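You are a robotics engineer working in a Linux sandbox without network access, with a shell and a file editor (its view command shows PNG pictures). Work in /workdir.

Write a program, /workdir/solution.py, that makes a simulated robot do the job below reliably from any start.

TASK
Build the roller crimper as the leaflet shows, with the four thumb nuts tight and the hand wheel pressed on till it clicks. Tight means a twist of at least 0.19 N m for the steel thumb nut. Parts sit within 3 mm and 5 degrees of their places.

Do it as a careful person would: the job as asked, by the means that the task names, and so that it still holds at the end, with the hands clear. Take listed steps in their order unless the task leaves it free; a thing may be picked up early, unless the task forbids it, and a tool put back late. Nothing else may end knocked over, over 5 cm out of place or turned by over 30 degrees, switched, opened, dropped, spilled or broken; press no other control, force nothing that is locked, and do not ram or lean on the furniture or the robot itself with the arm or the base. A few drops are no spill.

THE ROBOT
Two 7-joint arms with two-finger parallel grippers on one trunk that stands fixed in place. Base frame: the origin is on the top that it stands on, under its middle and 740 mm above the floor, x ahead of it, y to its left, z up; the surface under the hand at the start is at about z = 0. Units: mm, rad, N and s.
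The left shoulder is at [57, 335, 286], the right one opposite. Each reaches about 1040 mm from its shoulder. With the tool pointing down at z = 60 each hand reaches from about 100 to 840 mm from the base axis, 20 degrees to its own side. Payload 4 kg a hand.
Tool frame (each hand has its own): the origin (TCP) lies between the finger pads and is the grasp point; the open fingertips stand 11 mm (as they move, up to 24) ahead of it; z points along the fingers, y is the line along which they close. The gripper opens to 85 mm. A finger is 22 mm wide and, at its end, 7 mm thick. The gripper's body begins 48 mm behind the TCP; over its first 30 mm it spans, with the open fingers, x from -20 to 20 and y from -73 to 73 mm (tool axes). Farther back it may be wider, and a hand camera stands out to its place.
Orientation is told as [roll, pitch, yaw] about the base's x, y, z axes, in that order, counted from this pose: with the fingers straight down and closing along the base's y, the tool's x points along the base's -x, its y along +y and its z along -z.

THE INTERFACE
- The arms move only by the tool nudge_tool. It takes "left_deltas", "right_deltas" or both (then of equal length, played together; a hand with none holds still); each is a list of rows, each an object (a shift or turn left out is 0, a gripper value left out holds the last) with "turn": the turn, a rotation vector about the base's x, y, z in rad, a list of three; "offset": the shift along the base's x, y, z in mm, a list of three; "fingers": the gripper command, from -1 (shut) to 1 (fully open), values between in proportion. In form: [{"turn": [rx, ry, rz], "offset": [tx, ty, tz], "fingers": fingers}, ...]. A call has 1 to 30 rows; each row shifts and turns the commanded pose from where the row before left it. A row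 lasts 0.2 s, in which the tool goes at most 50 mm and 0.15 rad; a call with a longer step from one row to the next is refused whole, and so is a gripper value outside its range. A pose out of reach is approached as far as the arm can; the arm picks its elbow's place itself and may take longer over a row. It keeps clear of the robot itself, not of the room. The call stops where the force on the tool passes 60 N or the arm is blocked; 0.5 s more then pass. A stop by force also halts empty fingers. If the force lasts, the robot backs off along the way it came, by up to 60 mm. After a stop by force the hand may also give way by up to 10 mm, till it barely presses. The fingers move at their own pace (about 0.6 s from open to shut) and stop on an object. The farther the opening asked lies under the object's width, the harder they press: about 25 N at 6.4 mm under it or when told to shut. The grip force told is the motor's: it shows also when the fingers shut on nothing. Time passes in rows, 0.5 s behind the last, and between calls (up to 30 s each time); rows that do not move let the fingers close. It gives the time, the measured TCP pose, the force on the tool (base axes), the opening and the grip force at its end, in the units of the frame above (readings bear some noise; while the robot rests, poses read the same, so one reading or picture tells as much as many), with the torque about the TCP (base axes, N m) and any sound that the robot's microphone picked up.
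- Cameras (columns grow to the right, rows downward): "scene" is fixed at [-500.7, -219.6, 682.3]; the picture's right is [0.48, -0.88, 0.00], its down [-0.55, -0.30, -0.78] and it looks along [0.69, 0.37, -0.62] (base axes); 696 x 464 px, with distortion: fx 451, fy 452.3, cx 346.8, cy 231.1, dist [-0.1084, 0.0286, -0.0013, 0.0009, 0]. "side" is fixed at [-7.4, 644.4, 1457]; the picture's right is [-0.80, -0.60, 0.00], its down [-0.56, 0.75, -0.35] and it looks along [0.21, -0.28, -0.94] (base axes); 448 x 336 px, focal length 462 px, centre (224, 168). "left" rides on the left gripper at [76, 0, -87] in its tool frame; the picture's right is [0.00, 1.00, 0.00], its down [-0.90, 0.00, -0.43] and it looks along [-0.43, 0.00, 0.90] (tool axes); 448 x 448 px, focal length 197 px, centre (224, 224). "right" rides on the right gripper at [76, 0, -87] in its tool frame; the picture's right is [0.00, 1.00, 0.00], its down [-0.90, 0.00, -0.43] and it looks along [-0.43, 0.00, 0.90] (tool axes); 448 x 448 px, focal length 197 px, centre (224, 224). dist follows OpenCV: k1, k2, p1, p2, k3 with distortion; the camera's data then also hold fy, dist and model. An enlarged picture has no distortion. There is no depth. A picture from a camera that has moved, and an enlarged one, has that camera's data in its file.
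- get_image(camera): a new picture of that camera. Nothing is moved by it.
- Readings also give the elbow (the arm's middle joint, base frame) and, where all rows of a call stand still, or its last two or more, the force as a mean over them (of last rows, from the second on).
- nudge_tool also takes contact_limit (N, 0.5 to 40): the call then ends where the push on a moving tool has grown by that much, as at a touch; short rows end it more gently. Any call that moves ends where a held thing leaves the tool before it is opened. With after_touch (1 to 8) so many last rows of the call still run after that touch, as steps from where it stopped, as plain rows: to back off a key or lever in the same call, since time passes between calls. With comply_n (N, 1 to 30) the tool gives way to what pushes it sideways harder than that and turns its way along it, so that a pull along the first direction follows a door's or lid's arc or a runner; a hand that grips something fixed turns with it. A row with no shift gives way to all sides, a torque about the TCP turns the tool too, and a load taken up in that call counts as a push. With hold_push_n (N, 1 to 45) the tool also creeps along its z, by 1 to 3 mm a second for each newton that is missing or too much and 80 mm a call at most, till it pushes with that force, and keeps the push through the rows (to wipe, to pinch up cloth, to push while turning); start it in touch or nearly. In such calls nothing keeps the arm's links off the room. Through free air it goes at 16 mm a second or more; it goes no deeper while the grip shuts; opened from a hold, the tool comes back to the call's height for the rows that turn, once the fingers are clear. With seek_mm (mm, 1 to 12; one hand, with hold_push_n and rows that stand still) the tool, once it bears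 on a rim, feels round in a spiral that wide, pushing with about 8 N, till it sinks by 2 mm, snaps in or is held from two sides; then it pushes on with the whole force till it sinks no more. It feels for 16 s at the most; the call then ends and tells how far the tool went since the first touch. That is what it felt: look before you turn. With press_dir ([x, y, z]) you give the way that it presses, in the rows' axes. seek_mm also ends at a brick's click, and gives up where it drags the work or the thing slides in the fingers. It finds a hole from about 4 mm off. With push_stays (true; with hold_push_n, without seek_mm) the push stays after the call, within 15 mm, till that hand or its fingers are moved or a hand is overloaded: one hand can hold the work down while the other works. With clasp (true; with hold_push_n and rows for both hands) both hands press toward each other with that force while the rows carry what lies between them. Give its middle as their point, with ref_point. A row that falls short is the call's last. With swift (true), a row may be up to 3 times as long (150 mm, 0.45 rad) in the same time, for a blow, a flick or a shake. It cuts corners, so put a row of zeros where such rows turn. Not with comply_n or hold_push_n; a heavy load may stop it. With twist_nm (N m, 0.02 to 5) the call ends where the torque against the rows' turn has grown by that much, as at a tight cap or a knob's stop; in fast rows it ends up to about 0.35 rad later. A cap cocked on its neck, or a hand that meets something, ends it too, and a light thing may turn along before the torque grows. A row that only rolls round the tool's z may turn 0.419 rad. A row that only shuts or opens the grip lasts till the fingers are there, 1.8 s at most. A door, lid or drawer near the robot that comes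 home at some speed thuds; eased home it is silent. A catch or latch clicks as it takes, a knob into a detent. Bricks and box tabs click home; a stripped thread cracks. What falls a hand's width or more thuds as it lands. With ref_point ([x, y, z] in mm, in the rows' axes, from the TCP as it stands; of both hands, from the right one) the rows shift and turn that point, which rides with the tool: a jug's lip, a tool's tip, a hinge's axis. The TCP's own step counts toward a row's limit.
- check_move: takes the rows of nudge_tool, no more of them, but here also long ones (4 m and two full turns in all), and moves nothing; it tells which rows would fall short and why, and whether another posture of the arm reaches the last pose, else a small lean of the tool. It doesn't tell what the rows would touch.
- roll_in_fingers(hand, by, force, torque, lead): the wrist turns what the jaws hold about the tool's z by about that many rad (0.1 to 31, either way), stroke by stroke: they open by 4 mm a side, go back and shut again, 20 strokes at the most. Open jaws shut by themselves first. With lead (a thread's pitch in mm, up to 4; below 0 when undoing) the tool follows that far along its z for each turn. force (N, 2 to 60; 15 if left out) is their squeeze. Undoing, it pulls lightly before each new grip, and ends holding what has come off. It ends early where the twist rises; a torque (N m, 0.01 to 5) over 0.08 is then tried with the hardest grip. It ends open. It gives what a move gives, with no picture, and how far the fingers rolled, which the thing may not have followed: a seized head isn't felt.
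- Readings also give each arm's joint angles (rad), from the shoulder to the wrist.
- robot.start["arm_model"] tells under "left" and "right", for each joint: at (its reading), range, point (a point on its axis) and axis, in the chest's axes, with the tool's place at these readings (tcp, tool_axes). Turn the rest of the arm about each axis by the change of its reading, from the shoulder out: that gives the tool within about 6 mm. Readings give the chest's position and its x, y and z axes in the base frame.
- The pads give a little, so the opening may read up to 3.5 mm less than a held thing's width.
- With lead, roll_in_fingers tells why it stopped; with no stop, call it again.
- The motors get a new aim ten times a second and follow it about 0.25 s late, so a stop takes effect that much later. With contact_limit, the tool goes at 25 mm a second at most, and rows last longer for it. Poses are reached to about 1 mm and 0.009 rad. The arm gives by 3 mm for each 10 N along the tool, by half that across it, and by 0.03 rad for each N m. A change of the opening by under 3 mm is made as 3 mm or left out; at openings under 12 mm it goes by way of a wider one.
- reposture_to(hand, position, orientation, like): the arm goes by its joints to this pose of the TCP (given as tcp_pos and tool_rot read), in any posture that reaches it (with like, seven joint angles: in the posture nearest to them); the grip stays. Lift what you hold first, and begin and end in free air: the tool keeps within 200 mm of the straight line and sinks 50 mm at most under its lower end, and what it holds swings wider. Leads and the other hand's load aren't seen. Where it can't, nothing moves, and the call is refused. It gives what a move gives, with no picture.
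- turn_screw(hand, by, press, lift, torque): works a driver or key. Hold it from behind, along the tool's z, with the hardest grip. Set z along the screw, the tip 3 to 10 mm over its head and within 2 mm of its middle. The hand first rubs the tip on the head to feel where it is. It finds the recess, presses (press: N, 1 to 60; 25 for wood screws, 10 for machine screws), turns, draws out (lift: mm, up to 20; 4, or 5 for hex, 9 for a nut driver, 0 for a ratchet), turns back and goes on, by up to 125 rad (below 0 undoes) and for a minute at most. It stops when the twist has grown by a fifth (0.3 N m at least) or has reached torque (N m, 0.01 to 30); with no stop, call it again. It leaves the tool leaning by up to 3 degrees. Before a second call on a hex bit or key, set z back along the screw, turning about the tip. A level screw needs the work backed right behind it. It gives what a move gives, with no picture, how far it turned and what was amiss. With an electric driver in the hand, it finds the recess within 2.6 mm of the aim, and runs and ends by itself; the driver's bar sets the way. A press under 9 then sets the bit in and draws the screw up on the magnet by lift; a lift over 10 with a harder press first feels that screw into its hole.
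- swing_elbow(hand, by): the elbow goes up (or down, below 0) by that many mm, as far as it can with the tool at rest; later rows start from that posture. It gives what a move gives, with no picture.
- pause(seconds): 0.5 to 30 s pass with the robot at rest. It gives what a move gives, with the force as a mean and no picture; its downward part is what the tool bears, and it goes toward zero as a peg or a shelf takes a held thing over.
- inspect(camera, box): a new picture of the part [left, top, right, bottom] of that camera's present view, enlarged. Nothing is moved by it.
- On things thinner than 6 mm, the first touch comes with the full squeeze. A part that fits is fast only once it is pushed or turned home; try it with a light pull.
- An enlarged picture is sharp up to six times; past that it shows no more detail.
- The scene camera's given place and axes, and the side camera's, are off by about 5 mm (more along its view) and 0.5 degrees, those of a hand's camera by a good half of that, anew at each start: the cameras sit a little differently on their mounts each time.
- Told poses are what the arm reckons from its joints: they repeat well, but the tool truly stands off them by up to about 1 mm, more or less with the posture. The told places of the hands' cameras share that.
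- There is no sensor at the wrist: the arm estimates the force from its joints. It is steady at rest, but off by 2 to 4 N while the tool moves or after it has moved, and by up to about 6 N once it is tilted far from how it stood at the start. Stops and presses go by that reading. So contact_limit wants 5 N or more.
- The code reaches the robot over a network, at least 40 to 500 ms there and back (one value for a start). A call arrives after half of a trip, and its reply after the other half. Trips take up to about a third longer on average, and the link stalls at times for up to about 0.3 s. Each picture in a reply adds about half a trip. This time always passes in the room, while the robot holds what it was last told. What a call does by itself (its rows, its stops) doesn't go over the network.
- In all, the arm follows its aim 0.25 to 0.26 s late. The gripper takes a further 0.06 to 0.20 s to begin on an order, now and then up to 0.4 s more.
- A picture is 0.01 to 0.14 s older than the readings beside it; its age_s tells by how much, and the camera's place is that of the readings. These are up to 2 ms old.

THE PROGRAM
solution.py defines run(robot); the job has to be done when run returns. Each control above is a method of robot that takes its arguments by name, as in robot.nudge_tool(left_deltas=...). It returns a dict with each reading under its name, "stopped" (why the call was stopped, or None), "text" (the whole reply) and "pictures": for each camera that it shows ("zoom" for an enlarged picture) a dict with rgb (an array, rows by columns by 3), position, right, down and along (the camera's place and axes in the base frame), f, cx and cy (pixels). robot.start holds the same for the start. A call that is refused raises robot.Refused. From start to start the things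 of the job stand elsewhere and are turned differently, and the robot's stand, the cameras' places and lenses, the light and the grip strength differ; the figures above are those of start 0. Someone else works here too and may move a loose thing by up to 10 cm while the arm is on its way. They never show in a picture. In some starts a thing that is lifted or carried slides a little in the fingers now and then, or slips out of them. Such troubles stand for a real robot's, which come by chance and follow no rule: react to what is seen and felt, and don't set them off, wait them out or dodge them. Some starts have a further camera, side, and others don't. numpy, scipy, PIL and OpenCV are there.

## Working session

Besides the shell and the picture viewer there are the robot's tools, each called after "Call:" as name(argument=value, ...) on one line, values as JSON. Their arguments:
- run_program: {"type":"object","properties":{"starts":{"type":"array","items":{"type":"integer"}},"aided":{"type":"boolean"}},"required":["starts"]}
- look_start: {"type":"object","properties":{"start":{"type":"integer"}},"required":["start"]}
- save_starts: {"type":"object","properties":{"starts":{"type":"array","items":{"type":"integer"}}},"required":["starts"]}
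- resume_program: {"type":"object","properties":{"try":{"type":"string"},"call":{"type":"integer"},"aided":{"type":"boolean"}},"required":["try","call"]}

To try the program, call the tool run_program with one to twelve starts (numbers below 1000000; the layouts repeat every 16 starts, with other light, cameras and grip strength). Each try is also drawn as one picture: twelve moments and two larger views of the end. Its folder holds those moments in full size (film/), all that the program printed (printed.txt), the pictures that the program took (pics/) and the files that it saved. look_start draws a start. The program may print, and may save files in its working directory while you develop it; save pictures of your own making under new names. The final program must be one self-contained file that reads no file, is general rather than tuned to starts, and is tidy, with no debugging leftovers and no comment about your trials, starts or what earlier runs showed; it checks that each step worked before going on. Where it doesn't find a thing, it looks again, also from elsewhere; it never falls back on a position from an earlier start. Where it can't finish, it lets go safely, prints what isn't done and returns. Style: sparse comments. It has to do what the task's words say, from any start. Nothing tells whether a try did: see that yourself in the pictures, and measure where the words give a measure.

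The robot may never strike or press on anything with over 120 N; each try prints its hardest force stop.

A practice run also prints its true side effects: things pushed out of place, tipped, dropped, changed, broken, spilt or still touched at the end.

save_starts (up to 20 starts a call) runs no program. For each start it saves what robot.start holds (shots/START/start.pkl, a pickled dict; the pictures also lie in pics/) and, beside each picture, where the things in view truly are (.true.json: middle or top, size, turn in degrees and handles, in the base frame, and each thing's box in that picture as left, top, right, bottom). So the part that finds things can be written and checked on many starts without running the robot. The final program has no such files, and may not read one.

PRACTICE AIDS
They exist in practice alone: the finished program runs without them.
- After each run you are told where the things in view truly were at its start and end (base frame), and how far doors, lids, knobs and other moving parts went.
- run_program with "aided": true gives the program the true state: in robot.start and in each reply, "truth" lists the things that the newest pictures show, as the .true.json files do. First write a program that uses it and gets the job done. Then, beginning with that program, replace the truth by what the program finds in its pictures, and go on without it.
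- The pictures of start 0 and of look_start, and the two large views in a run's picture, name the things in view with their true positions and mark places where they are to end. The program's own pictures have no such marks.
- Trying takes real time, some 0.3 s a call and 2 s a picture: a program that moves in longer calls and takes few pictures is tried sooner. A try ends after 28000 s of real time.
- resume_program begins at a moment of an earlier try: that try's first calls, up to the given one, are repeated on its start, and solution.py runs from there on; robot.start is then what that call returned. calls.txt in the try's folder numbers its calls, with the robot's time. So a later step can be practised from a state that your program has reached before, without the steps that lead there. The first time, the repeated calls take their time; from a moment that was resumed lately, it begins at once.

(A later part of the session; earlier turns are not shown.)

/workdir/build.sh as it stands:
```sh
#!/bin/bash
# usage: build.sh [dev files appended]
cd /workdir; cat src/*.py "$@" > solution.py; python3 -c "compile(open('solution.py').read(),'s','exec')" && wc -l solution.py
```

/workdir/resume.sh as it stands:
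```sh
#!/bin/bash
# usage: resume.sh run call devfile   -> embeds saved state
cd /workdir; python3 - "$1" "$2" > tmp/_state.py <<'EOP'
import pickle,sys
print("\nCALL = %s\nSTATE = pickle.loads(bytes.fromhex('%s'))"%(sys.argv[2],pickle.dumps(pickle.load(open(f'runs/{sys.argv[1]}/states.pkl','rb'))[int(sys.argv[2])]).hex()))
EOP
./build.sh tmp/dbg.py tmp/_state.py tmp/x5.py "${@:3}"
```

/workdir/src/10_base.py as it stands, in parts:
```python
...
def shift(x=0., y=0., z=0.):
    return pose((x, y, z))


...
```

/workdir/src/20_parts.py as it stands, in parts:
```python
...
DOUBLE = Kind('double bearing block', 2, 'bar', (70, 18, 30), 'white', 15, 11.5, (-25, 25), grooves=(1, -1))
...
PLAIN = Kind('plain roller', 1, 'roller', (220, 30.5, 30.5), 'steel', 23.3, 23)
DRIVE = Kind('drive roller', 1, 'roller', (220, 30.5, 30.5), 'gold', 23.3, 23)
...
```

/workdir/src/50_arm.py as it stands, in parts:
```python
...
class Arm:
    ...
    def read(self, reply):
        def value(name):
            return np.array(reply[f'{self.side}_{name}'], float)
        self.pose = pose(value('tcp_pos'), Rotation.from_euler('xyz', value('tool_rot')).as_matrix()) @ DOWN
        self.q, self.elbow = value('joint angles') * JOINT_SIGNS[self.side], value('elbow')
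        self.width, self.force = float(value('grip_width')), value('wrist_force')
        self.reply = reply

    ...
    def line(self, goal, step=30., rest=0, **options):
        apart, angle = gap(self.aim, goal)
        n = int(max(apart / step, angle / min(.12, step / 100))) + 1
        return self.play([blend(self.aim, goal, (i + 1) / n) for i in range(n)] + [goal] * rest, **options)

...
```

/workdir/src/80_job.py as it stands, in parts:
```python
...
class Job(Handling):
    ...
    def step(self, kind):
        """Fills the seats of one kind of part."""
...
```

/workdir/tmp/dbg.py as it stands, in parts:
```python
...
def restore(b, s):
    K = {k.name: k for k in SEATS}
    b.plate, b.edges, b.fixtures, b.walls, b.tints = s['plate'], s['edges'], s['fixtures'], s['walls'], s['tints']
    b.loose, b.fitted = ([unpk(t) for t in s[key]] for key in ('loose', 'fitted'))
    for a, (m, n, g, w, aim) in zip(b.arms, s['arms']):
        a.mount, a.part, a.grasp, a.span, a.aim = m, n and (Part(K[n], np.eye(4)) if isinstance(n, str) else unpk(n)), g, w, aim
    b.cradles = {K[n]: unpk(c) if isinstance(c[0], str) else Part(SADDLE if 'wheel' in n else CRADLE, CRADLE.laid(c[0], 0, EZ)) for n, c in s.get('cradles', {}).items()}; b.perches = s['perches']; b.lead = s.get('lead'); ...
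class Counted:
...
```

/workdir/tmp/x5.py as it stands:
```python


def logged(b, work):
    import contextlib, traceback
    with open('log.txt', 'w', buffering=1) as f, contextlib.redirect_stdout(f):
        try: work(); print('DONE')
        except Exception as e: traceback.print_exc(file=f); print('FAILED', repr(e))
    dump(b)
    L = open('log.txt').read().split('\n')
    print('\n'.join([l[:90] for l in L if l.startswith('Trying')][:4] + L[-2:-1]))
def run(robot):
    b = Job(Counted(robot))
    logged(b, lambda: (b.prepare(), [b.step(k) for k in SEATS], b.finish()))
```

```bash
cd /workdir && for s in 48 51; do grep -E "rolled|wheel \[|press [0-9]|settled" runs/035_start$s/log.txt | sed -E 's/q \[.*\] //; s/err \[[^]]*\] \[[^]]*\] //' | cut -c1-170 | head -16; done; ls runs/035_start48; cat runs/035_start48/printed.txt | head -20 | cut -c1-600
```

```text
   rolled 38.4 of 6.3 0.3 the twist at the wrist rose to the torque asked for
   rolled 38.4 of 6.3 0.45 the twist at the wrist rose to the torque asked for
   rolled 38.4 of 6.3 0.25 the twist at the wrist rose to the torque asked for
   rolled 38.0 of 6.4 0.3 the twist at the wrist rose to the torque asked for
   rolled 38.2 of 6.4 0.45 the twist at the wrist rose to the torque asked for
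   rolled 38.2 of 6.4 0.25 the twist at the wrist rose to the torque asked for
   rolled 38.2 of 3.8 0.3 the twist at the wrist rose to the torque asked for
   rolled 38.5 of 3.8 0.45 the twist at the wrist rose to the torque asked for
   rolled 38.5 of 3.8 0.25 the twist at the wrist rose to the torque asked for
   rolled 37.9 of 6.6 0.3 the twist at the wrist rose to the torque asked for
   rolled 39.4 of 6.6 0.45 None
   rolled 39.4 of 6.6 0.25 the twist at the wrist rose to the torque asked for
   wheel [-0.54  0.22  0.64] 2003.6 z 79.2 F [-3.1 -2.6  0.2] w 46.1  
   press 15 [-1.09  0.28  0.65] 2005.8 z 79.2 F [-10.6 -10.   -1.1] w 46.1  
   press 22 [-2.    0.65  0.85] 2008.0 z 79.4 F [-16.5 -14.7   1. ] w 46.1  ['heard: snap']
   settled [0.11 0.51 0.94] 2014.1 z 79.5 F [4.1 2.4 4.3] w 45.6  
   rolled 38.2 of 6.0 0.3 the twist at the wrist rose to the torque asked for
   rolled 38.5 of 6.0 0.45 the twist at the wrist rose to the torque asked for
   rolled 38.5 of 6.0 0.25 the twist at the wrist rose to the torque asked for
   rolled 37.9 of 5.9 0.3 the twist at the wrist rose to the torque asked for
   rolled 37.9 of 5.9 0.45 the twist at the wrist rose to the torque asked for
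   rolled 38.1 of 5.9 0.25 the twist at the wrist rose to the torque asked for
   rolled 37.9 of 4.8 0.3 the twist at the wrist rose to the torque asked for
   rolled 39.4 of 4.8 0.45 None
   rolled 39.4 of 4.8 0.25 the twist at the wrist rose to the torque asked for
   rolled 38.0 of 6.1 0.3 the twist at the wrist rose to the torque asked for
   rolled 38.2 of 6.1 0.45 the twist at the wrist rose to the torque asked for
   rolled 38.2 of 6.1 0.25 the twist at the wrist rose to the torque asked for
   wheel [-0.42  0.39 -0.03] 1718.9 z 78.2 F [-2.5 -3.8  0.1] w 45.6  
   press 15 [-0.67  0.64  1.58] 1721.2 z 79.8 F [ -1.7 -15.   -2.1] w 45.6  
   press 22 [-1.7   0.14  1.38] 1723.5 z 79.6 F [ -2.2 -22.5  -4.4] w 45.6  ['heard: snap']
   settled [0.58 0.65 0.47] 1728.8 z 78.7 F [-2.7  1.2  0.4] w 45.6  
calls.txt
cases.pkl
film
film.png
log.pkl
log.txt
pics
printed.txt
solution.py
states.pkl
Trying again: the thumb nut could not be picked up where it lay.
DONE
```

```bash
cd /workdir && ./build.sh tmp/dbg.py tmp/x5.py
```

```text
2199 solution.py
```

Call:
run_program(starts=[56,65,66,68,69,70,72,74,75,76,78,79])

```text
start 56: the program ran to its end; ended at 2323 s after 679 calls; force stops 0; side effects: none; picture: runs/036_start56/film.png
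truly, at the start (base frame, mm): lower bearing block middle [82.0, -123.0, 13.0], turned -118.0 degrees; lower bearing block middle [340.0, -191.0, 13.0], turned 153.0 degrees; plain roller middle [209.0, 98.0, 23.0], turned -83.0 degrees; double bearing block middle [156.0, -601.0, 15.0], turned -85.0 degrees; double bearing block middle [318.0, -322.0, 15.0], turned -133.0 degrees; drive roller middle [261.0, 190.0, 23.0], turned -93.0 degrees; bearing cap middle [428.0, -576.0, 14.0], turned -82.0 degrees; bearing cap middle [326.0, -508.0, 14.0], turned 31.0 degrees; spring bush middle [388.0, -345.0, 8.0], turned -14.0 degrees; spring bush middle [97.0, -534.0, 8.0], turned -24.0 degrees; spring bush middle [-66.0, -371.0, 8.0], turned -91.0 degrees; spring bush middle [358.0, -427.0, 8.0], turned 16.0 degrees; feed table middle [224.0, 258.0, 20.0], turned -179.0 degrees; depth stop middle [201.0, 392.0, 26.0], turned -178.0 degrees; steel thumb nut middle [160.0, -421.0, 7.0], turned -138.0 degrees; steel thumb nut middle [96.0, -247.0, 7.0], turned -127.0 degrees
truly, at the end (base frame, mm): lower bearing block middle [217.0, -222.0, 23.0], turned -90.0 degrees; lower bearing block middle [218.0, 22.0, 23.0], turned -90.0 degrees; plain roller middle [218.0, -101.0, 36.0], turned 0.0 degrees; double bearing block middle [218.0, -222.0, 51.0], turned -90.0 degrees; double bearing block middle [218.0, 22.0, 51.0], turned -90.0 degrees; drive roller middle [219.0, -110.0, 66.0], turned 180.0 degrees; bearing cap middle [218.0, -222.0, 80.0], turned -90.0 degrees; bearing cap middle [218.0, 22.0, 80.0], turned 90.0 degrees; spring bush middle [243.0, 22.0, 102.0], turned -24.0 degrees; spring bush middle [193.0, -223.0, 102.0], turned 82.0 degrees; spring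 bush middle [242.0, -222.0, 102.0], turned 53.0 degrees; spring bush middle [193.0, 21.0, 102.0], turned 105.0 degrees; feed table middle [164.0, -100.0, 30.0], turned -90.0 degrees; depth stop middle [263.0, -101.0, 36.0], turned 90.0 degrees; steel thumb nut middle [243.0, -222.0, 117.0], turned 126.0 degrees; steel thumb nut middle [243.0, 22.0, 117.0], turned 97.0 degrees
Trying again: the bearing cap slipped out of the fingers.
Trying again: the spring bush slipped out of the fingers.
Trying again: the hand wheel could not be picked up where it lay.
Trying again: the hand wheel needs a new look.
DONE

start 65: the program ran to its end; ended at 1576 s after 422 calls; force stops 0; side effects: none; picture: runs/036_start65/film.png
truly, at the start (base frame, mm): lower bearing block middle [493.0, 192.0, 13.0], turned -171.0 degrees; lower bearing block middle [487.0, -26.0, 13.0], turned -2.0 degrees; plain roller middle [364.0, 346.0, 23.0], turned -86.0 degrees; double bearing block middle [160.0, -135.0, 15.0], turned 165.0 degrees; double bearing block middle [173.0, 96.0, 15.0], turned 105.0 degrees; drive roller middle [432.0, 420.0, 23.0], turned -87.0 degrees; bearing cap middle [95.0, -236.0, 14.0], turned 163.0 degrees; bearing cap middle [412.0, -176.0, 14.0], turned 1.0 degrees; spring bush middle [410.0, -81.0, 8.0], turned 32.0 degrees; spring bush middle [221.0, -267.0, 8.0], turned 122.0 degrees; spring bush middle [491.0, 61.0, 8.0], turned 50.0 degrees; spring bush middle [508.0, -356.0, 8.0], turned 9.0 degrees; feed table middle [349.0, 525.0, 20.0], turned 179.0 degrees; depth stop middle [487.0, 658.0, 26.0], turned 18.0 degrees; steel thumb nut middle [310.0, -255.0, 7.0], turned 159.0 degrees; steel thumb nut middle [432.0, -382.0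, 7.0], turned -37.0 degrees
truly, at the end (base frame, mm): lower bearing block middle [367.0, 28.0, 23.0], turned 90.0 degrees; lower bearing block middle [367.0, 272.0, 23.0], turned -90.0 degrees; plain roller middle [368.0, 150.0, 36.0], turned -180.0 degrees; double bearing block middle [368.0, 272.0, 51.0], turned -90.0 degrees; double bearing block middle [368.0, 27.0, 51.0], turned 90.0 degrees; drive roller middle [368.0, 140.0, 66.0], turned -180.0 degrees; bearing cap middle [368.0, 28.0, 80.0], turned 90.0 degrees; bearing cap middle [368.0, 272.0, 80.0], turned 90.0 degrees; spring bush middle [393.0, 273.0, 102.0], turned 60.0 degrees; spring bush middle [343.0, 28.0, 102.0], turned 155.0 degrees; spring bush middle [393.0, 28.0, 102.0], turned 39.0 degrees; feed table middle [314.0, 150.0, 30.0], turned 90.0 degrees; depth stop middle [413.0, 150.0, 36.0], turned -90.0 degrees; steel thumb nut middle [393.0, 272.0, 117.0], turned -170.0 degrees; steel thumb nut middle [343.0, 28.0, 117.0], turned -10.0 degrees; steel thumb nut middle [393.0, 28.0, 117.0], turned 33.0 degrees
DONE

start 66: the program ran to its end; ended at 1687 s after 427 calls; force stops 0; side effects: none; picture: runs/036_start66/film.png
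truly, at the start (base frame, mm): lower bearing block middle [180.0, -86.0, 13.0], turned -49.0 degrees; lower bearing block middle [494.0, -191.0, 13.0], turned -61.0 degrees; plain roller middle [296.0, 334.0, 23.0], turned -86.0 degrees; double bearing block middle [242.0, -327.0, 15.0], turned 70.0 degrees; double bearing block middle [486.0, -20.0, 15.0], turned -151.0 degrees; drive roller middle [380.0, 420.0, 23.0], turned -87.0 degrees; bearing cap middle [352.0, -284.0, 14.0], turned 62.0 degrees; bearing cap middle [543.0, -265.0, 14.0], turned -32.0 degrees; spring bush middle [437.0, -122.0, 8.0], turned -145.0 degrees; spring bush middle [230.0, 49.0, 8.0], turned 64.0 degrees; spring bush middle [484.0, -134.0, 8.0], turned -153.0 degrees; spring bush middle [196.0, -177.0, 8.0], turned 37.0 degrees; feed table middle [366.0, 491.0, 20.0], turned -1.0 degrees; depth stop middle [383.0, 648.0, 26.0], turned -70.0 degrees; steel thumb nut middle [111.0, -170.0, 7.0], turned 0.0 degrees; steel thumb nut middle [246.0, -103.0, 7.0], turned 30.0 degrees
truly, at the end (base frame, mm): lower bearing block middle [367.0, 272.0, 23.0], turned 90.0 degrees; lower bearing block middle [368.0, 28.0, 23.0], turned -90.0 degrees; plain roller middle [367.0, 151.0, 36.0], turned 0.0 degrees; double bearing block middle [368.0, 28.0, 51.0], turned 90.0 degrees; double bearing block middle [367.0, 272.0, 51.0], turned -90.0 degrees; drive roller middle [368.0, 138.0, 66.0], turned -180.0 degrees; bearing cap middle [368.0, 272.0, 80.0], turned 90.0 degrees; bearing cap middle [368.0, 28.0, 80.0], turned -90.0 degrees; spring bush middle [392.0, 273.0, 102.0], turned 113.0 degrees; spring bush middle [393.0, 28.0, 102.0], turned -146.0 degrees; spring bush middle [343.0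, 29.0, 102.0], turned 68.0 degrees; feed table middle [314.0, 150.0, 30.0], turned -90.0 degrees; depth stop middle [413.0, 151.0, 36.0], turned 90.0 degrees; steel thumb nut middle [393.0, 28.0, 117.0], turned -74.0 degrees; steel thumb nut middle [392.0, 272.0, 117.0], turned 58.0 degrees; steel thumb nut middle [343.0, 28.0, 117.0], turned 114.0 degrees
DONE

start 68: the program ran to its end; ended at 1702 s after 451 calls; force stops 0; side effects: none; picture: runs/036_start68/film.png
truly, at the start (base frame, mm): lower bearing block middle [132.0, -208.0, 13.0], turned -21.0 degrees; lower bearing block middle [196.0, 63.0, 13.0], turned 57.0 degrees; plain roller middle [377.0, 340.0, 23.0], turned -90.0 degrees; double bearing block middle [548.0, -314.0, 15.0], turned 39.0 degrees; double bearing block middle [582.0, -186.0, 15.0], turned -47.0 degrees; drive roller middle [422.0, 434.0, 23.0], turned -88.0 degrees; bearing cap middle [483.0, -231.0, 14.0], turned -178.0 degrees; bearing cap middle [189.0, -59.0, 14.0], turned 50.0 degrees; spring bush middle [496.0, 106.0, 8.0], turned -47.0 degrees; spring bush middle [345.0, -154.0, 8.0], turned 69.0 degrees; spring bush middle [165.0, -306.0, 8.0], turned -150.0 degrees; spring bush middle [299.0, -96.0, 8.0], turned 161.0 degrees; feed table middle [368.0, 492.0, 20.0], turned 0.0 degrees; depth stop middle [351.0, 598.0, 26.0], turned -18.0 degrees; steel thumb nut middle [376.0, -43.0, 7.0], turned -153.0 degrees; steel thumb nut middle [243.0, -147.0, 7.0], turned 136.0 degrees
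truly, at the end (base frame, mm): lower bearing block middle [367.0, 275.0, 23.0], turned -89.0 degrees; lower bearing block middle [369.0, 30.0, 23.0], turned -90.0 degrees; plain roller middle [368.0, 150.0, 36.0], turned -179.0 degrees; double bearing block middle [367.0, 275.0, 51.0], turned 90.0 degrees; double bearing block middle [369.0, 30.0, 51.0], turned -90.0 degrees; drive roller middle [368.0, 142.0, 66.0], turned -180.0 degrees; bearing cap middle [369.0, 31.0, 80.0], turned 90.0 degrees; bearing cap middle [368.0, 275.0, 80.0], turned 90.0 degrees; spring bush middle [344.0, 31.0, 102.0], turned -36.0 degrees; spring bush middle [392.0, 275.0, 102.0], turned 119.0 degrees; spring bush middle [342.0, 274.0, 102.0], turned -140.0 degrees; spring bush middle [394.0, 31.0, 102.0], turned 171.0 degrees; feed table middle [314.0, 153.0, 30.0], turned -90.0 degrees; depth stop middle [413.0, 152.0, 36.0], turned -90.0 degrees; steel thumb nut middle [392.0, 275.0, 117.0], turned -147.0 degrees; steel thumb nut middle [344.0, 31.0, 117.0], turned 142.0 degrees
Trying again: the bearing cap could not be picked up where it lay.
DONE

start 69: the program ran to its end; ended at 1832 s after 432 calls; force stops 0; side effects: none; picture: runs/036_start69/film.png
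truly, at the start (base frame, mm): lower bearing block middle [379.0, -390.0, 13.0], turned 11.0 degrees; lower bearing block middle [334.0, -283.0, 13.0], turned 160.0 degrees; plain roller middle [372.0, 334.0, 23.0], turned -93.0 degrees; double bearing block middle [206.0, -332.0, 15.0], turned -83.0 degrees; double bearing block middle [514.0, -276.0, 15.0], turned 68.0 degrees; drive roller middle [364.0, 437.0, 23.0], turned -91.0 degrees; bearing cap middle [212.0, -92.0, 14.0], turned -96.0 degrees; bearing cap middle [637.0, -128.0, 14.0], turned -29.0 degrees; spring bush middle [487.0, 93.0, 8.0], turned 14.0 degrees; spring bush middle [426.0, -98.0, 8.0], turned -167.0 degrees; spring bush middle [461.0, -72.0, 8.0], turned 76.0 degrees; spring bush middle [248.0, -226.0, 8.0], turned 108.0 degrees; feed table middle [368.0, 492.0, 20.0], turned 0.0 degrees; depth stop middle [392.0, 624.0, 26.0], turned 114.0 degrees; steel thumb nut middle [240.0, 54.0, 7.0], turned 174.0 degrees; steel thumb nut middle [370.0, -149.0, 7.0], turned 148.0 degrees
truly, at the end (base frame, mm): lower bearing block middle [367.0, 28.0, 23.0], turned 90.0 degrees; lower bearing block middle [368.0, 272.0, 23.0], turned -90.0 degrees; plain roller middle [368.0, 149.0, 36.0], turned 180.0 degrees; double bearing block middle [368.0, 272.0, 51.0], turned -90.0 degrees; double bearing block middle [368.0, 28.0, 51.0], turned 90.0 degrees; drive roller middle [367.0, 140.0, 66.0], turned 180.0 degrees; bearing cap middle [368.0, 272.0, 80.0], turned -90.0 degrees; bearing cap middle [368.0, 28.0, 80.0], turned 90.0 degrees; spring bush middle [343.0, 28.0, 102.0], turned 25.0 degrees; feed table middle [314.0, 150.0, 30.0], turned -90.0 degrees; depth stop middle [413.0,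 150.0, 36.0], turned -90.0 degrees; steel thumb nut middle [393.0, 272.0, 117.0], turned -163.0 degrees; steel thumb nut middle [393.0, 28.0, 117.0], turned 134.0 degrees; steel thumb nut middle [343.0, 272.0, 117.0], turned 109.0 degrees; steel thumb nut middle [343.0, 28.0, 117.0], turned -166.0 degrees; hand wheel middle [367.0, -6.0, 66.0], turned 180.0 degrees
DONE

start 70: the program ran to its end; ended at 1831 s after 478 calls; force stops 0; side effects: none; picture: runs/036_start70/film.png
truly, at the start (base frame, mm): lower bearing block middle [92.0, 139.0, 13.0], turned -82.0 degrees; lower bearing block middle [185.0, 238.0, 13.0], turned 39.0 degrees; plain roller middle [479.0, 304.0, 23.0], turned -137.0 degrees; double bearing block middle [106.0, -172.0, 15.0], turned 96.0 degrees; double bearing block middle [158.0, -44.0, 15.0], turned 130.0 degrees; drive roller middle [597.0, 274.0, 23.0], turned -139.0 degrees; bearing cap middle [-118.0, -45.0, 14.0], turned 31.0 degrees; bearing cap middle [301.0, -257.0, 14.0], turned 67.0 degrees; spring bush middle [275.0, -31.0, 8.0], turned -99.0 degrees; spring bush middle [252.0, -288.0, 8.0], turned -41.0 degrees; spring bush middle [255.0, -199.0, 8.0], turned -140.0 degrees; spring bush middle [372.0, -20.0, 8.0], turned -81.0 degrees; feed table middle [591.0, 371.0, 20.0], turned -42.0 degrees; depth stop middle [724.0, 399.0, 26.0], turned -107.0 degrees; steel thumb nut middle [4.0, 173.0, 7.0], turned 156.0 degrees; steel thumb nut middle [83.0, -92.0, 7.0], turned -174.0 degrees
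truly, at the end (base frame, mm): lower bearing block middle [279.0, 42.0, 23.0], turned 45.0 degrees; lower bearing block middle [452.0, 215.0, 23.0], turned -135.0 degrees; plain roller middle [365.0, 127.0, 36.0], turned -45.0 degrees; double bearing block middle [452.0, 216.0, 51.0], turned 45.0 degrees; double bearing block middle [280.0, 42.0, 51.0], turned -135.0 degrees; drive roller middle [359.0, 122.0, 66.0], turned 135.0 degrees; bearing cap middle [452.0, 215.0, 80.0], turned 45.0 degrees; bearing cap middle [279.0, 43.0, 80.0], turned 44.0 degrees; spring bush middle [470.0, 197.0, 102.0], turned -54.0 degrees; spring bush middle [297.0, 24.0, 102.0], turned -17.0 degrees; spring bush middle [261.0, 60.0, 102.0], turned -117.0 degrees; spring bush middle [434.0, 233.0, 102.0], turned -56.0 degrees; feed table middle [328.0, 167.0, 30.0], turned 45.0 degrees; depth stop middle [398.0, 96.0, 36.0], turned -135.0 degrees; steel thumb nut middle [262.0, 60.0, 117.0], turned 18.0 degrees; steel thumb nut middle [470.0, 197.0, 117.0], turned -115.0 degrees
Trying again: the double bearing block could not be picked up where it lay.
DONE

start 72: the program ran to its end; ended at 2082 s after 584 calls; force stops 0; side effects: none; picture: runs/036_start72/film.png
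truly, at the start (base frame, mm): lower bearing block middle [82.0, -123.0, 13.0], turned -118.0 degrees; lower bearing block middle [340.0, -191.0, 13.0], turned 153.0 degrees; plain roller middle [209.0, 98.0, 23.0], turned -83.0 degrees; double bearing block middle [156.0, -601.0, 15.0], turned -85.0 degrees; double bearing block middle [318.0, -322.0, 15.0], turned -133.0 degrees; drive roller middle [261.0, 190.0, 23.0], turned -93.0 degrees; bearing cap middle [428.0, -576.0, 14.0], turned -82.0 degrees; bearing cap middle [326.0, -508.0, 14.0], turned 31.0 degrees; spring bush middle [388.0, -345.0, 8.0], turned -14.0 degrees; spring bush middle [97.0, -534.0, 8.0], turned -24.0 degrees; spring bush middle [-66.0, -371.0, 8.0], turned -91.0 degrees; spring bush middle [358.0, -427.0, 8.0], turned 16.0 degrees; feed table middle [224.0, 258.0, 20.0], turned -179.0 degrees; depth stop middle [201.0, 392.0, 26.0], turned -178.0 degrees; steel thumb nut middle [160.0, -421.0, 7.0], turned -138.0 degrees; steel thumb nut middle [96.0, -247.0, 7.0], turned -127.0 degrees
truly, at the end (base frame, mm): lower bearing block middle [218.0, -221.0, 23.0], turned -90.0 degrees; lower bearing block middle [218.0, 23.0, 23.0], turned 90.0 degrees; plain roller middle [218.0, -99.0, 36.0], turned 0.0 degrees; double bearing block middle [218.0, 23.0, 51.0], turned -90.0 degrees; double bearing block middle [218.0, -222.0, 51.0], turned -90.0 degrees; drive roller middle [218.0, -110.0, 66.0], turned 180.0 degrees; bearing cap middle [218.0, -222.0, 80.0], turned 90.0 degrees; bearing cap middle [218.0, 23.0, 80.0], turned 90.0 degrees; spring bush middle [243.0, 22.0, 102.0], turned -25.0 degrees; spring bush middle [242.0, -221.0, 102.0], turned 87.0 degrees; spring bush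 middle [192.0, -221.0, 102.0], turned 22.0 degrees; feed table middle [164.0, -99.0, 30.0], turned -90.0 degrees; depth stop middle [262.0, -100.0, 36.0], turned 90.0 degrees; steel thumb nut middle [242.0, -221.0, 117.0], turned -124.0 degrees; steel thumb nut middle [243.0, 23.0, 117.0], turned 92.0 degrees; steel thumb nut middle [193.0, 23.0, 117.0], turned -84.0 degrees
Trying again: the bearing cap could not be picked up where it lay.
Trying again: the bearing cap slipped out of the fingers.
Trying again: the spring bush slipped out of the fingers.
Trying again: the spring bush needs a new look.
DONE

start 74: the program ran to its end; ended at 1861 s after 540 calls; force stops 0; side effects: none; picture: runs/036_start74/film.png
truly, at the start (base frame, mm): lower bearing block middle [185.0, 181.0, 13.0], turned 119.0 degrees; lower bearing block middle [404.0, -240.0, 13.0], turned 18.0 degrees; plain roller middle [350.0, 344.0, 23.0], turned -82.0 degrees; double bearing block middle [68.0, -112.0, 15.0], turned -109.0 degrees; double bearing block middle [606.0, -113.0, 15.0], turned -105.0 degrees; drive roller middle [416.0, 428.0, 23.0], turned -95.0 degrees; bearing cap middle [428.0, -125.0, 14.0], turned 177.0 degrees; bearing cap middle [472.0, -11.0, 14.0], turned -11.0 degrees; spring bush middle [451.0, -235.0, 8.0], turned -1.0 degrees; spring bush middle [229.0, -288.0, 8.0], turned 97.0 degrees; spring bush middle [502.0, -289.0, 8.0], turned -161.0 degrees; spring bush middle [366.0, -52.0, 8.0], turned -102.0 degrees; feed table middle [280.0, 514.0, 20.0], turned -14.0 degrees; depth stop middle [200.0, 624.0, 26.0], turned -6.0 degrees; steel thumb nut middle [563.0, -171.0, 7.0], turned 88.0 degrees; steel thumb nut middle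 [238.0, -32.0, 7.0], turned 151.0 degrees
truly, at the end (base frame, mm): lower bearing block middle [367.0, 28.0, 23.0], turned 90.0 degrees; lower bearing block middle [368.0, 272.0, 23.0], turned 90.0 degrees; plain roller middle [368.0, 152.0, 36.0], turned 180.0 degrees; double bearing block middle [367.0, 272.0, 51.0], turned -90.0 degrees; double bearing block middle [368.0, 28.0, 51.0], turned 90.0 degrees; drive roller middle [367.0, 139.0, 66.0], turned -180.0 degrees; bearing cap middle [368.0, 272.0, 80.0], turned -90.0 degrees; bearing cap middle [368.0, 29.0, 80.0], turned -90.0 degrees; spring bush middle [393.0, 28.0, 102.0], turned 99.0 degrees; spring bush middle [392.0, 272.0, 102.0], turned -110.0 degrees; spring bush middle [342.0, 28.0, 102.0], turned -94.0 degrees; feed table middle [314.0, 150.0, 30.0], turned -90.0 degrees; depth stop middle [413.0, 151.0, 36.0], turned -90.0 degrees; steel thumb nut middle [342.0, 272.0, 117.0], turned 112.0 degrees; steel thumb nut middle [342.0, 28.0, 117.0], turned 113.0 degrees; steel thumb nut middle [392.0, 28.0, 117.0], turned 163.0 degrees
Trying again: the lower bearing block slipped out of the fingers.
Trying again: the double bearing block could not be picked up where it lay.
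Trying again: the bearing cap slipped out of the fingers.
Trying again: the spring bush slipped out of the fingers.
DONE

start 75: the program ran to its end; ended at 1869 s after 458 calls; force stops 0; side effects: none; picture: runs/036_start75/film.png
truly, at the start (base frame, mm): lower bearing block middle [146.0, 205.0, 13.0], turned 41.0 degrees; lower bearing block middle [334.0, 19.0, 13.0], turned 83.0 degrees; plain roller middle [302.0, 389.0, 23.0], turned -84.0 degrees; double bearing block middle [237.0, -34.0, 15.0], turned 158.0 degrees; double bearing block middle [121.0, 111.0, 15.0], turned -79.0 degrees; drive roller middle [286.0, 466.0, 23.0], turned -87.0 degrees; bearing cap middle [232.0, -141.0, 14.0], turned 59.0 degrees; bearing cap middle [439.0, -236.0, 14.0], turned 158.0 degrees; spring bush middle [451.0, 233.0, 8.0], turned -18.0 degrees; spring bush middle [442.0, 62.0, 8.0], turned 31.0 degrees; spring bush middle [491.0, -273.0, 8.0], turned 129.0 degrees; spring bush middle [445.0, -20.0, 8.0], turned -84.0 degrees; feed table middle [337.0, 577.0, 20.0], turned -158.0 degrees; depth stop middle [278.0, 731.0, 26.0], turned 176.0 degrees; steel thumb nut middle [207.0, -252.0, 7.0], turned 136.0 degrees; steel thumb nut middle [66.0, -188.0, 7.0], turned -60.0 degrees
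truly, at the end (base frame, mm): lower bearing block middle [318.0, 78.0, 23.0], turned 90.0 degrees; lower bearing block middle [318.0, 322.0, 23.0], turned 90.0 degrees; plain roller middle [318.0, 199.0, 36.0], turned 180.0 degrees; double bearing block middle [318.0, 78.0, 51.0], turned 90.0 degrees; double bearing block middle [318.0, 322.0, 51.0], turned -90.0 degrees; drive roller middle [317.0, 189.0, 66.0], turned -180.0 degrees; bearing cap middle [318.0, 79.0, 80.0], turned 90.0 degrees; bearing cap middle [318.0, 322.0, 80.0], turned -90.0 degrees; spring bush middle [342.0, 322.0, 102.0], turned 50.0 degrees; spring bush middle [342.0, 79.0, 102.0], turned 32.0 degrees; spring bush middle [293.0, 322.0, 102.0], turned -162.0 degrees; spring bush middle [293.0, 78.0, 102.0], turned -74.0 degrees; feed table middle [264.0, 200.0, 30.0], turned 90.0 degrees; depth stop middle [363.0, 200.0, 36.0], turned 90.0 degrees; steel thumb nut middle [343.0, 322.0, 117.0], turned 157.0 degrees; steel thumb nut middle [293.0, 322.0, 117.0], turned -121.0 degrees
Trying again: the lower bearing block could not be picked up where it lay.
Trying again: the bearing cap slipped out of the fingers.
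DONE

start 76: the program ran to its end; ended at 1598 s after 411 calls; force stops 0; side effects: none; picture: runs/036_start76/film.png
truly, at the start (base frame, mm): lower bearing block middle [178.0, 109.0, 13.0], turned 24.0 degrees; lower bearing block middle [469.0, -39.0, 13.0], turned 65.0 degrees; plain roller middle [384.0, 353.0, 23.0], turned -92.0 degrees; double bearing block middle [462.0, -99.0, 15.0], turned -72.0 degrees; double bearing block middle [106.0, -133.0, 15.0], turned 77.0 degrees; drive roller middle [358.0, 405.0, 23.0], turned -90.0 degrees; bearing cap middle [607.0, -235.0, 14.0], turned 93.0 degrees; bearing cap middle [253.0, -207.0, 14.0], turned 140.0 degrees; spring bush middle [361.0, -196.0, 8.0], turned -178.0 degrees; spring bush middle [315.0, -321.0, 8.0], turned -160.0 degrees; spring bush middle [205.0, -283.0, 8.0], turned -130.0 degrees; spring bush middle [272.0, -53.0, 8.0], turned 156.0 degrees; feed table middle [450.0, 501.0, 20.0], turned 14.0 degrees; depth stop middle [261.0, 595.0, 26.0], turned -10.0 degrees; steel thumb nut middle [262.0, -296.0, 7.0], turned -124.0 degrees; steel thumb nut middle [198.0, 3.0, 7.0], turned -11.0 degrees
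truly, at the end (base frame, mm): lower bearing block middle [368.0, 28.0, 23.0], turned -90.0 degrees; lower bearing block middle [367.0, 273.0, 23.0], turned 90.0 degrees; plain roller middle [367.0, 149.0, 36.0], turned -180.0 degrees; double bearing block middle [367.0, 28.0, 51.0], turned -90.0 degrees; double bearing block middle [367.0, 272.0, 51.0], turned 90.0 degrees; drive roller middle [367.0, 140.0, 66.0], turned -180.0 degrees; bearing cap middle [368.0, 28.0, 80.0], turned 90.0 degrees; bearing cap middle [367.0, 272.0, 80.0], turned -90.0 degrees; spring bush middle [392.0, 28.0, 102.0], turned -129.0 degrees; spring bush middle [342.0, 28.0, 102.0], turned 165.0 degrees; feed table middle [313.0, 151.0, 30.0], turned -90.0 degrees; depth stop middle [412.0, 150.0, 36.0], turned -90.0 degrees; steel thumb nut middle [342.0, 28.0, 117.0], turned -117.0 degrees; steel thumb nut middle [392.0, 272.0, 117.0], turned 12.0 degrees; steel thumb nut middle [392.0, 28.0, 117.0], turned -84.0 degrees; steel thumb nut middle [342.0, 272.0, 117.0], turned 10.0 degrees
DONE

start 78: the program ran to its end; ended at 1875 s after 568 calls; force stops 0; side effects: none; picture: runs/036_start78/film.png
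truly, at the start (base frame, mm): lower bearing block middle [478.0, -264.0, 13.0], turned 94.0 degrees; lower bearing block middle [240.0, 184.0, 13.0], turned 102.0 degrees; plain roller middle [362.0, 361.0, 23.0], turned -91.0 degrees; double bearing block middle [399.0, -373.0, 15.0], turned 138.0 degrees; double bearing block middle [430.0, -200.0, 15.0], turned -81.0 degrees; drive roller middle [397.0, 425.0, 23.0], turned -88.0 degrees; bearing cap middle [533.0, -182.0, 14.0], turned -141.0 degrees; bearing cap middle [80.0, -220.0, 14.0], turned -2.0 degrees; spring bush middle [490.0, -91.0, 8.0], turned 90.0 degrees; spring bush middle [194.0, 119.0, 8.0], turned -30.0 degrees; spring bush middle [484.0, 222.0, 8.0], turned -18.0 degrees; spring bush middle [373.0, -112.0, 8.0], turned 121.0 degrees; feed table middle [394.0, 504.0, 20.0], turned -2.0 degrees; depth stop middle [219.0, 583.0, 26.0], turned 72.0 degrees; steel thumb nut middle [367.0, -38.0, 7.0], turned 104.0 degrees; steel thumb nut middle [316.0, -113.0, 7.0], turned 41.0 degrees
truly, at the end (base frame, mm): lower bearing block middle [368.0, 273.0, 23.0], turned 90.0 degrees; lower bearing block middle [368.0, 28.0, 23.0], turned 90.0 degrees; plain roller middle [367.0, 150.0, 36.0], turned -180.0 degrees; double bearing block middle [368.0, 272.0, 51.0], turned 90.0 degrees; double bearing block middle [368.0, 29.0, 51.0], turned -90.0 degrees; drive roller middle [368.0, 140.0, 66.0], turned -180.0 degrees; bearing cap middle [367.0, 272.0, 80.0], turned -90.0 degrees; bearing cap middle [367.0, 29.0, 80.0], turned -90.0 degrees; spring bush middle [391.0, 272.0, 102.0], turned 120.0 degrees; spring bush middle [342.0, 272.0, 102.0], turned -41.0 degrees; spring bush middle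 [342.0, 28.0, 102.0], turned -28.0 degrees; spring bush middle [392.0, 28.0, 102.0], turned 131.0 degrees; feed table middle [313.0, 150.0, 30.0], turned -90.0 degrees; depth stop middle [413.0, 150.0, 36.0], turned -90.0 degrees; steel thumb nut middle [342.0, 272.0, 117.0], turned 152.0 degrees; steel thumb nut middle [392.0, 272.0, 117.0], turned 72.0 degrees
Trying again: the hand wheel could not be picked up where it lay.
DONE

start 79: the program ran to its end; ended at 1729 s after 471 calls; force stops 0; side effects: none; picture: runs/036_start79/film.png
truly, at the start (base frame, mm): lower bearing block middle [424.0, -125.0, 13.0], turned -82.0 degrees; lower bearing block middle [633.0, -90.0, 13.0], turned -93.0 degrees; plain roller middle [333.0, 334.0, 23.0], turned -91.0 degrees; double bearing block middle [516.0, -120.0, 15.0], turned 53.0 degrees; double bearing block middle [221.0, 154.0, 15.0], turned 2.0 degrees; drive roller middle [449.0, 439.0, 23.0], turned -89.0 degrees; bearing cap middle [431.0, -43.0, 14.0], turned -44.0 degrees; bearing cap middle [374.0, -303.0, 14.0], turned -104.0 degrees; spring bush middle [273.0, -33.0, 8.0], turned 166.0 degrees; spring bush middle [449.0, -202.0, 8.0], turned 74.0 degrees; spring bush middle [488.0, -29.0, 8.0], turned 165.0 degrees; spring bush middle [491.0, 77.0, 8.0], turned 159.0 degrees; feed table middle [380.0, 506.0, 20.0], turned 3.0 degrees; depth stop middle [473.0, 572.0, 26.0], turned 6.0 degrees; steel thumb nut middle [272.0, -167.0, 7.0], turned 37.0 degrees; steel thumb nut middle [138.0, 107.0, 7.0], turned -8.0 degrees
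truly, at the end (base frame, mm): lower bearing block middle [367.0, 28.0, 23.0], turned -90.0 degrees; lower bearing block middle [368.0, 273.0, 23.0], turned 90.0 degrees; plain roller middle [368.0, 151.0, 36.0], turned 0.0 degrees; double bearing block middle [368.0, 273.0, 51.0], turned 90.0 degrees; double bearing block middle [367.0, 29.0, 51.0], turned -90.0 degrees; drive roller middle [368.0, 140.0, 66.0], turned -180.0 degrees; bearing cap middle [367.0, 28.0, 80.0], turned -90.0 degrees; bearing cap middle [368.0, 272.0, 80.0], turned -90.0 degrees; spring bush middle [392.0, 272.0, 102.0], turned -144.0 degrees; spring bush middle [342.0, 273.0, 102.0], turned 125.0 degrees; spring bush middle [393.0, 28.0, 102.0], turned 157.0 degrees; spring bush middle [342.0, 29.0, 102.0], turned 167.0 degrees; feed table middle [314.0, 150.0, 30.0], turned -90.0 degrees; depth stop middle [413.0, 150.0, 36.0], turned -90.0 degrees; steel thumb nut middle [393.0, 272.0, 117.0], turned 47.0 degrees; steel thumb nut middle [343.0, 272.0, 117.0], turned -50.0 degrees
Trying again: the double bearing block could not be picked up where it lay.
Trying again: the drive roller slipped out of the fingers.
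DONE
```

```bash
cd /workdir; for r in runs/035_start{48,51,55,57,61} runs/036_start*; do echo "== ${r:5} $(python3 - $r <<'E'
import sys,re
L=open(sys.argv[1]+'/log.txt').read().split('\n'); k=''; out=[]
for l in L:
    if l.startswith('##'): k=l[3:8]
    t=l.split()
    if not t: continue
    v=re.findall(r'\[([^]]*)\]',l)
    if k in('plain','drive') and t[0] in('confirm','insert','seek','in'): out.append(f"{k[0]}:{t[0][:4]} {float(v[0].split()[0]):.1f}"+(f"({t[2]})" if t[0]=='confirm' else ''))
    if k=='hand ' and t[0] in('press','settled','wheel','seek'): out.append(f"{t[0][:3]}{t[1] if t[0]=='press' else ''} {float(v[0].split()[0]):.1f}")
    if k=='feed ' and t[0]=='plate': out.append('plate '+' '.join(v[0].split()))
print(' '.join(out))
E
)"; done
```

```text
== 035_start48 p:in -3.8 p:inse -1.0 p:conf 0.8(0.79) d:in -2.3 d:inse -0.3 d:conf 1.2(0.8) whe -0.5 pre15 -1.1 pre22 -2.0 set 0.1 plate -0.77 -1.05
== 035_start51 p:in -2.2 p:inse 0.2 p:conf -1.7(0.72) d:in 0.9 d:inse -0.2 d:seek -2.2 d:conf 2.8(0.74) whe -0.4 pre15 -0.7 pre22 -1.7 set 0.6 plate 0. -0.99
== 035_start55 p:in -2.6 p:inse -0.2 p:conf -0.3(0.71) d:in -3.2 d:inse 0.3 d:conf 1.9(0.75) whe 0.4 pre15 0.3 pre22 -0.9 set 0.9 plate -0.01 -0.71
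== 035_start57 p:in -0.4 p:inse -0.2 p:conf 1.6(0.83) d:in -0.2 d:inse 0.0 d:conf 0.7(0.8) whe 0.2 pre15 -0.1 pre22 -0.9 set 1.4 plate -0.39 -1.3
== 035_start61 p:in 0.7 p:inse -0.6 p:conf 1.0(0.88) d:in 3.5 d:inse -0.1 d:seek 4.1 d:conf -0.5(0.78) whe -1.0 pre15 -1.5 pre22 -3.0 set -1.2 plate -0. -1.36
== 036_start56 p:in 2.5 p:inse -0.2 p:conf 1.1(0.9) d:in 4.0 d:inse -0.4 d:seek 1.0 d:seek 3.0 d:conf -2.6(0.72) whe -1.0 pre15 -1.2 pre22 -2.4 set 0.0 plate 0.19 -0.46
== 036_start65 p:in -4.5 p:inse 0.2 p:seek -3.5 p:conf 0.9(0.75) d:in -3.4 d:inse -0.8 d:conf 3.1(0.68) whe -0.7 pre15 -1.3 pre22 -2.3 set -0.1 plate 0.45 0.1
== 036_start66 p:in -1.4 p:inse 0.7 p:conf -0.6(0.91) d:in -3.3 d:inse -0.5 d:conf 3.2(0.76) whe 0.6 pre15 0.0 pre22 -0.7 set 2.8 plate -0.01 -1.28
== 036_start68 p:in -2.5 p:inse 0.6 p:conf 1.5(0.82) d:in 1.0 d:inse 0.4 d:conf 0.5(0.61) whe 6.9 see -2.3 pre15 -2.9 pre22 -5.5 set -2.7 plate 0. -2.35
== 036_start69 p:in 0.8 p:inse -0.7 p:conf 0.8(0.85) d:in 1.2 d:inse -0.2 d:conf 0.9(0.63) whe -0.9 pre15 -1.4 pre22 -2.2 set -0.1 plate -0.08 -1.27
== 036_start70 p:in -4.0 p:inse -0.1 p:conf 2.4(0.84) d:in -2.2 d:inse -0.3 d:conf 2.3(0.81) whe 1.8 pre15 0.7 pre22 -0.2 set 1.6 plate 0.6 -0.21
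== 036_start72 p:in -0.2 p:inse 0.1 p:conf -0.8(0.83) d:in 3.3 d:inse 0.1 d:conf -4.1(0.66) whe 1.0 pre15 0.3 pre22 -1.1 set 2.0 plate -0.59 -0.37
== 036_start74 p:in 2.8 p:inse 0.2 p:conf -0.2(0.68) d:in 1.7 d:inse 0.5 d:conf 3.1(0.65) whe 0.9 pre15 -0.1 pre22 -0.6 set 2.0 plate 0.3 -0.92
== 036_start75 p:in -0.5 p:inse 0.8 p:conf 1.9(0.86) d:in -3.4 d:inse -1.3 d:conf 3.2(0.72) whe 0.1 pre15 -0.3 pre22 -1.1 set 1.6 plate -0.01 -1.58
== 036_start76 p:in 0.8 p:inse 1.2 p:conf 0.6(0.87) d:in 1.0 d:inse -0.2 d:conf 0.1(0.78) whe 0.1 pre15 -0.2 pre22 -1.2 set 0.6 plate -0.18 -1.22
== 036_start78 p:in -1.1 p:inse -0.2 p:conf 1.1(0.83) d:in 1.2 d:inse 0.0 d:conf 1.4(0.66) whe 0.7 pre15 0.6 pre22 -0.5 set 1.5 plate 0.05 -1.89
== 036_start79 p:in -0.8 p:inse 0.1 p:conf -1.5(0.64) d:in 1.3 d:inse -0.3 d:conf -0.7(0.88) whe 10.2 see -0.6 pre15 -1.2 pre22 -1.9 set 0.6 plate -0.12 2.08
```

```bash
cd /workdir && grep -E "^## (plain|double|drive|bearing)" runs/035_start51/log.txt; cat > tmp/probe.py <<'E'


_insert = Job.insert
def _probing(self, arm, target, height):
    _insert(self, arm, target, height)
    if arm.part.kind.form == 'roller':
        axis = self.plate[:3, 0]; base = shift(z=3) @ arm.aim
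        for x in (0, 2, 4, 6, 8, 4, 0, -2, -4, -6, -8, -4, 0):
            arm.line(shift(*x * axis) @ base, 2, rest=1)
            print('probe', arm.part.kind.name, x, 'tool', round((arm.pose - base)[:3, 3] @ axis, 2), 'F', round(arm.force @ axis, 1))
        arm.line(shift(z=-3) @ base, 2)
Job.insert = _probing
def run(robot):
    b = Job(Counted(robot, CALL)); restore(b, STATE)
    logged(b, lambda: [b.step(k) for k in (PLAIN, DOUBLE, DRIVE)])
E
```

```text
## plain roller call 80 t 209.1
## double bearing block call 98 t 245.0
## double bearing block call 116 t 277.1
## drive roller call 134 t 314.1
## bearing cap call 157 t 356.2
## bearing cap call 174 t 386.6
```

```bash
cd /workdir && ./resume.sh 035_start51 80 tmp/probe.py
```

```text
2217 solution.py
```

Call:
resume_program(try="035_start51", call=80)

```text
start 51: the program ran to its end; ended at 389 s after 103 calls; force stops 0; side effects: none; picture: runs/037_start51/film.png
truly, at the start (base frame, mm): lower bearing block middle [163.0, -280.0, 13.0], turned 25.0 degrees; lower bearing block middle [113.0, -30.0, 13.0], turned -93.0 degrees; plain roller middle [266.0, 344.0, 23.0], turned -98.0 degrees; double bearing block middle [105.0, 144.0, 15.0], turned -138.0 degrees; double bearing block middle [386.0, -286.0, 15.0], turned -32.0 degrees; drive roller middle [318.0, 417.0, 23.0], turned -93.0 degrees; bearing cap middle [133.0, -181.0, 14.0], turned -69.0 degrees; bearing cap middle [544.0, -116.0, 14.0], turned -123.0 degrees; spring bush middle [291.0, -79.0, 8.0], turned 105.0 degrees; spring bush middle [245.0, -69.0, 8.0], turned -33.0 degrees; spring bush middle [460.0, -164.0, 8.0], turned 16.0 degrees; feed table middle [211.0, 633.0, 20.0], turned -177.0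 degrees; depth stop middle [113.0, 496.0, 26.0], turned -2.0 degrees; steel thumb nut middle [36.0, -177.0, 7.0], turned 112.0 degrees; steel thumb nut middle [342.0, -65.0, 7.0], turned -98.0 degrees; steel thumb nut middle [283.0, -287.0, 7.0], turned -108.0 degrees
truly, at the end (base frame, mm): lower bearing block middle [268.0, 271.0, 23.0], turned 90.0 degrees; lower bearing block middle [267.0, 26.0, 23.0], turned -90.0 degrees; plain roller middle [267.0, 151.0, 35.0], turned 180.0 degrees; double bearing block middle [268.0, 271.0, 51.0], turned 90.0 degrees; double bearing block middle [267.0, 26.0, 51.0], turned -90.0 degrees; drive roller middle [267.0, 141.0, 65.0], turned 180.0 degrees; bearing cap middle [133.0, -181.0, 14.0], turned -69.0 degrees; bearing cap middle [544.0, -116.0, 14.0], turned -123.0 degrees; spring bush middle [291.0, -79.0, 8.0], turned 105.0 degrees; spring bush middle [245.0, -69.0, 8.0], turned -33.0 degrees; spring bush middle [460.0, -164.0, 8.0], turned 16.0 degrees; feed table middle [211.0, 633.0, 20.0], turned -177.0 degrees; depth stop middle [113.0, 496.0, 26.0], turned -2.0 degrees; steel thumb nut middle [36.0, -177.0, 7.0], turned 112.0 degrees; steel thumb nut middle [342.0, -65.0, 7.0], turned -98.0 degrees; steel thumb nut middle [283.0, -287.0, 7.0], turned -108.0 degrees
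DONE
```

```bash
cd /workdir && grep -E "probe|confirm|in hand|insert|seek" runs/037*/log.txt | cut -c1-100
```

```text
   in hand 1 0.95 [-0.74  0.19  1.38] [  0.   -15.     2.91]
   insert 0.0 0.0 left [0.65 0.07 1.3 ] 241.0 err [0. 0. 0.] [-0.  0.  0.] z 52.5 F [-0.7  1.1 -1.6]
probe plain roller 0 tool 0.5 F -0.3
probe plain roller 2 tool 2.5 F -1.0
probe plain roller 4 tool 4.0 F -2.6
probe plain roller 6 tool 4.2 F -7.0
probe plain roller 8 tool 4.3 F -10.4
probe plain roller 4 tool 4.3 F -7.2
probe plain roller 0 tool 3.8 F -3.3
probe plain roller -2 tool -0.9 F 2.2
probe plain roller -4 tool -1.1 F 4.6
probe plain roller -6 tool -1.6 F 11.9
probe plain roller -8 tool -1.7 F 20.5
probe plain roller -4 tool -2.6 F 21.4
probe plain roller 0 tool -2.1 F 16.4
   confirm 4 0.72 [-1.2  -0.05 -0.  ] [ 0.    4.33 -1.96]
   in hand 6 0.91 [-0.89 -0.07 -0.07] [ 3.15 -6.92 -1.14]
   insert 0.0 0.0 left [ 0.22  0.12 69.73] 286.3 err [0. 0. 0.] [-0. -0. -0.] z 148.9 F [0.4 0.8 0. 
   confirm 9 0.94 [-0.24  1.46 -1.05] [-0.86 -6.75 -3.04]
   in hand 11 0.94 [-0.64 -0.23 -0.64] [ 7.44 -6.45  1.41]
   insert 0.0 0.0 left [ 0.63  0.08 -0.53] 328.7 err [0.1 0.8 1.4] [-6. -2. -1.] z 80.0 F [-1.7 -0.8
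   confirm 14 0.89 [ 0.73  1.78 -0.92] [ 0.62 -7.96  1.08]
   in hand 17 0.72 [-3.72  0.1  -0.17] [-0.    6.15  0.83]
   insert 0.0 0.0 left [-0.    0.08 -0.37] 364.8 err [0.6 0.1 1.5] [ 6.  0. -1.] z 82.0 F [-3.3 -1.2
probe drive roller 0 tool -0.28 F 0.3
probe drive roller 2 tool -0.18 F -3.8
probe drive roller 4 tool -0.08 F -8.0
probe drive roller 6 tool 0.42 F -20.3
probe drive roller 8 tool 2.92 F -27.7
probe drive roller 4 tool 4.32 F -26.9
probe drive roller 0 tool 4.22 F -18.6
probe drive roller -2 tool 3.62 F -6.7
probe drive roller -4 tool 1.42 F 0.4
probe drive roller -6 tool -1.78 F 8.1
probe drive roller -8 tool -1.88 F 20.5
probe drive roller -4 tool -2.78 F 22.6
probe drive roller 0 tool -2.38 F 15.4
   confirm 20 0.84 [-0.53  0.04 -1.85] [ 0.    4.49 -0.52]
```

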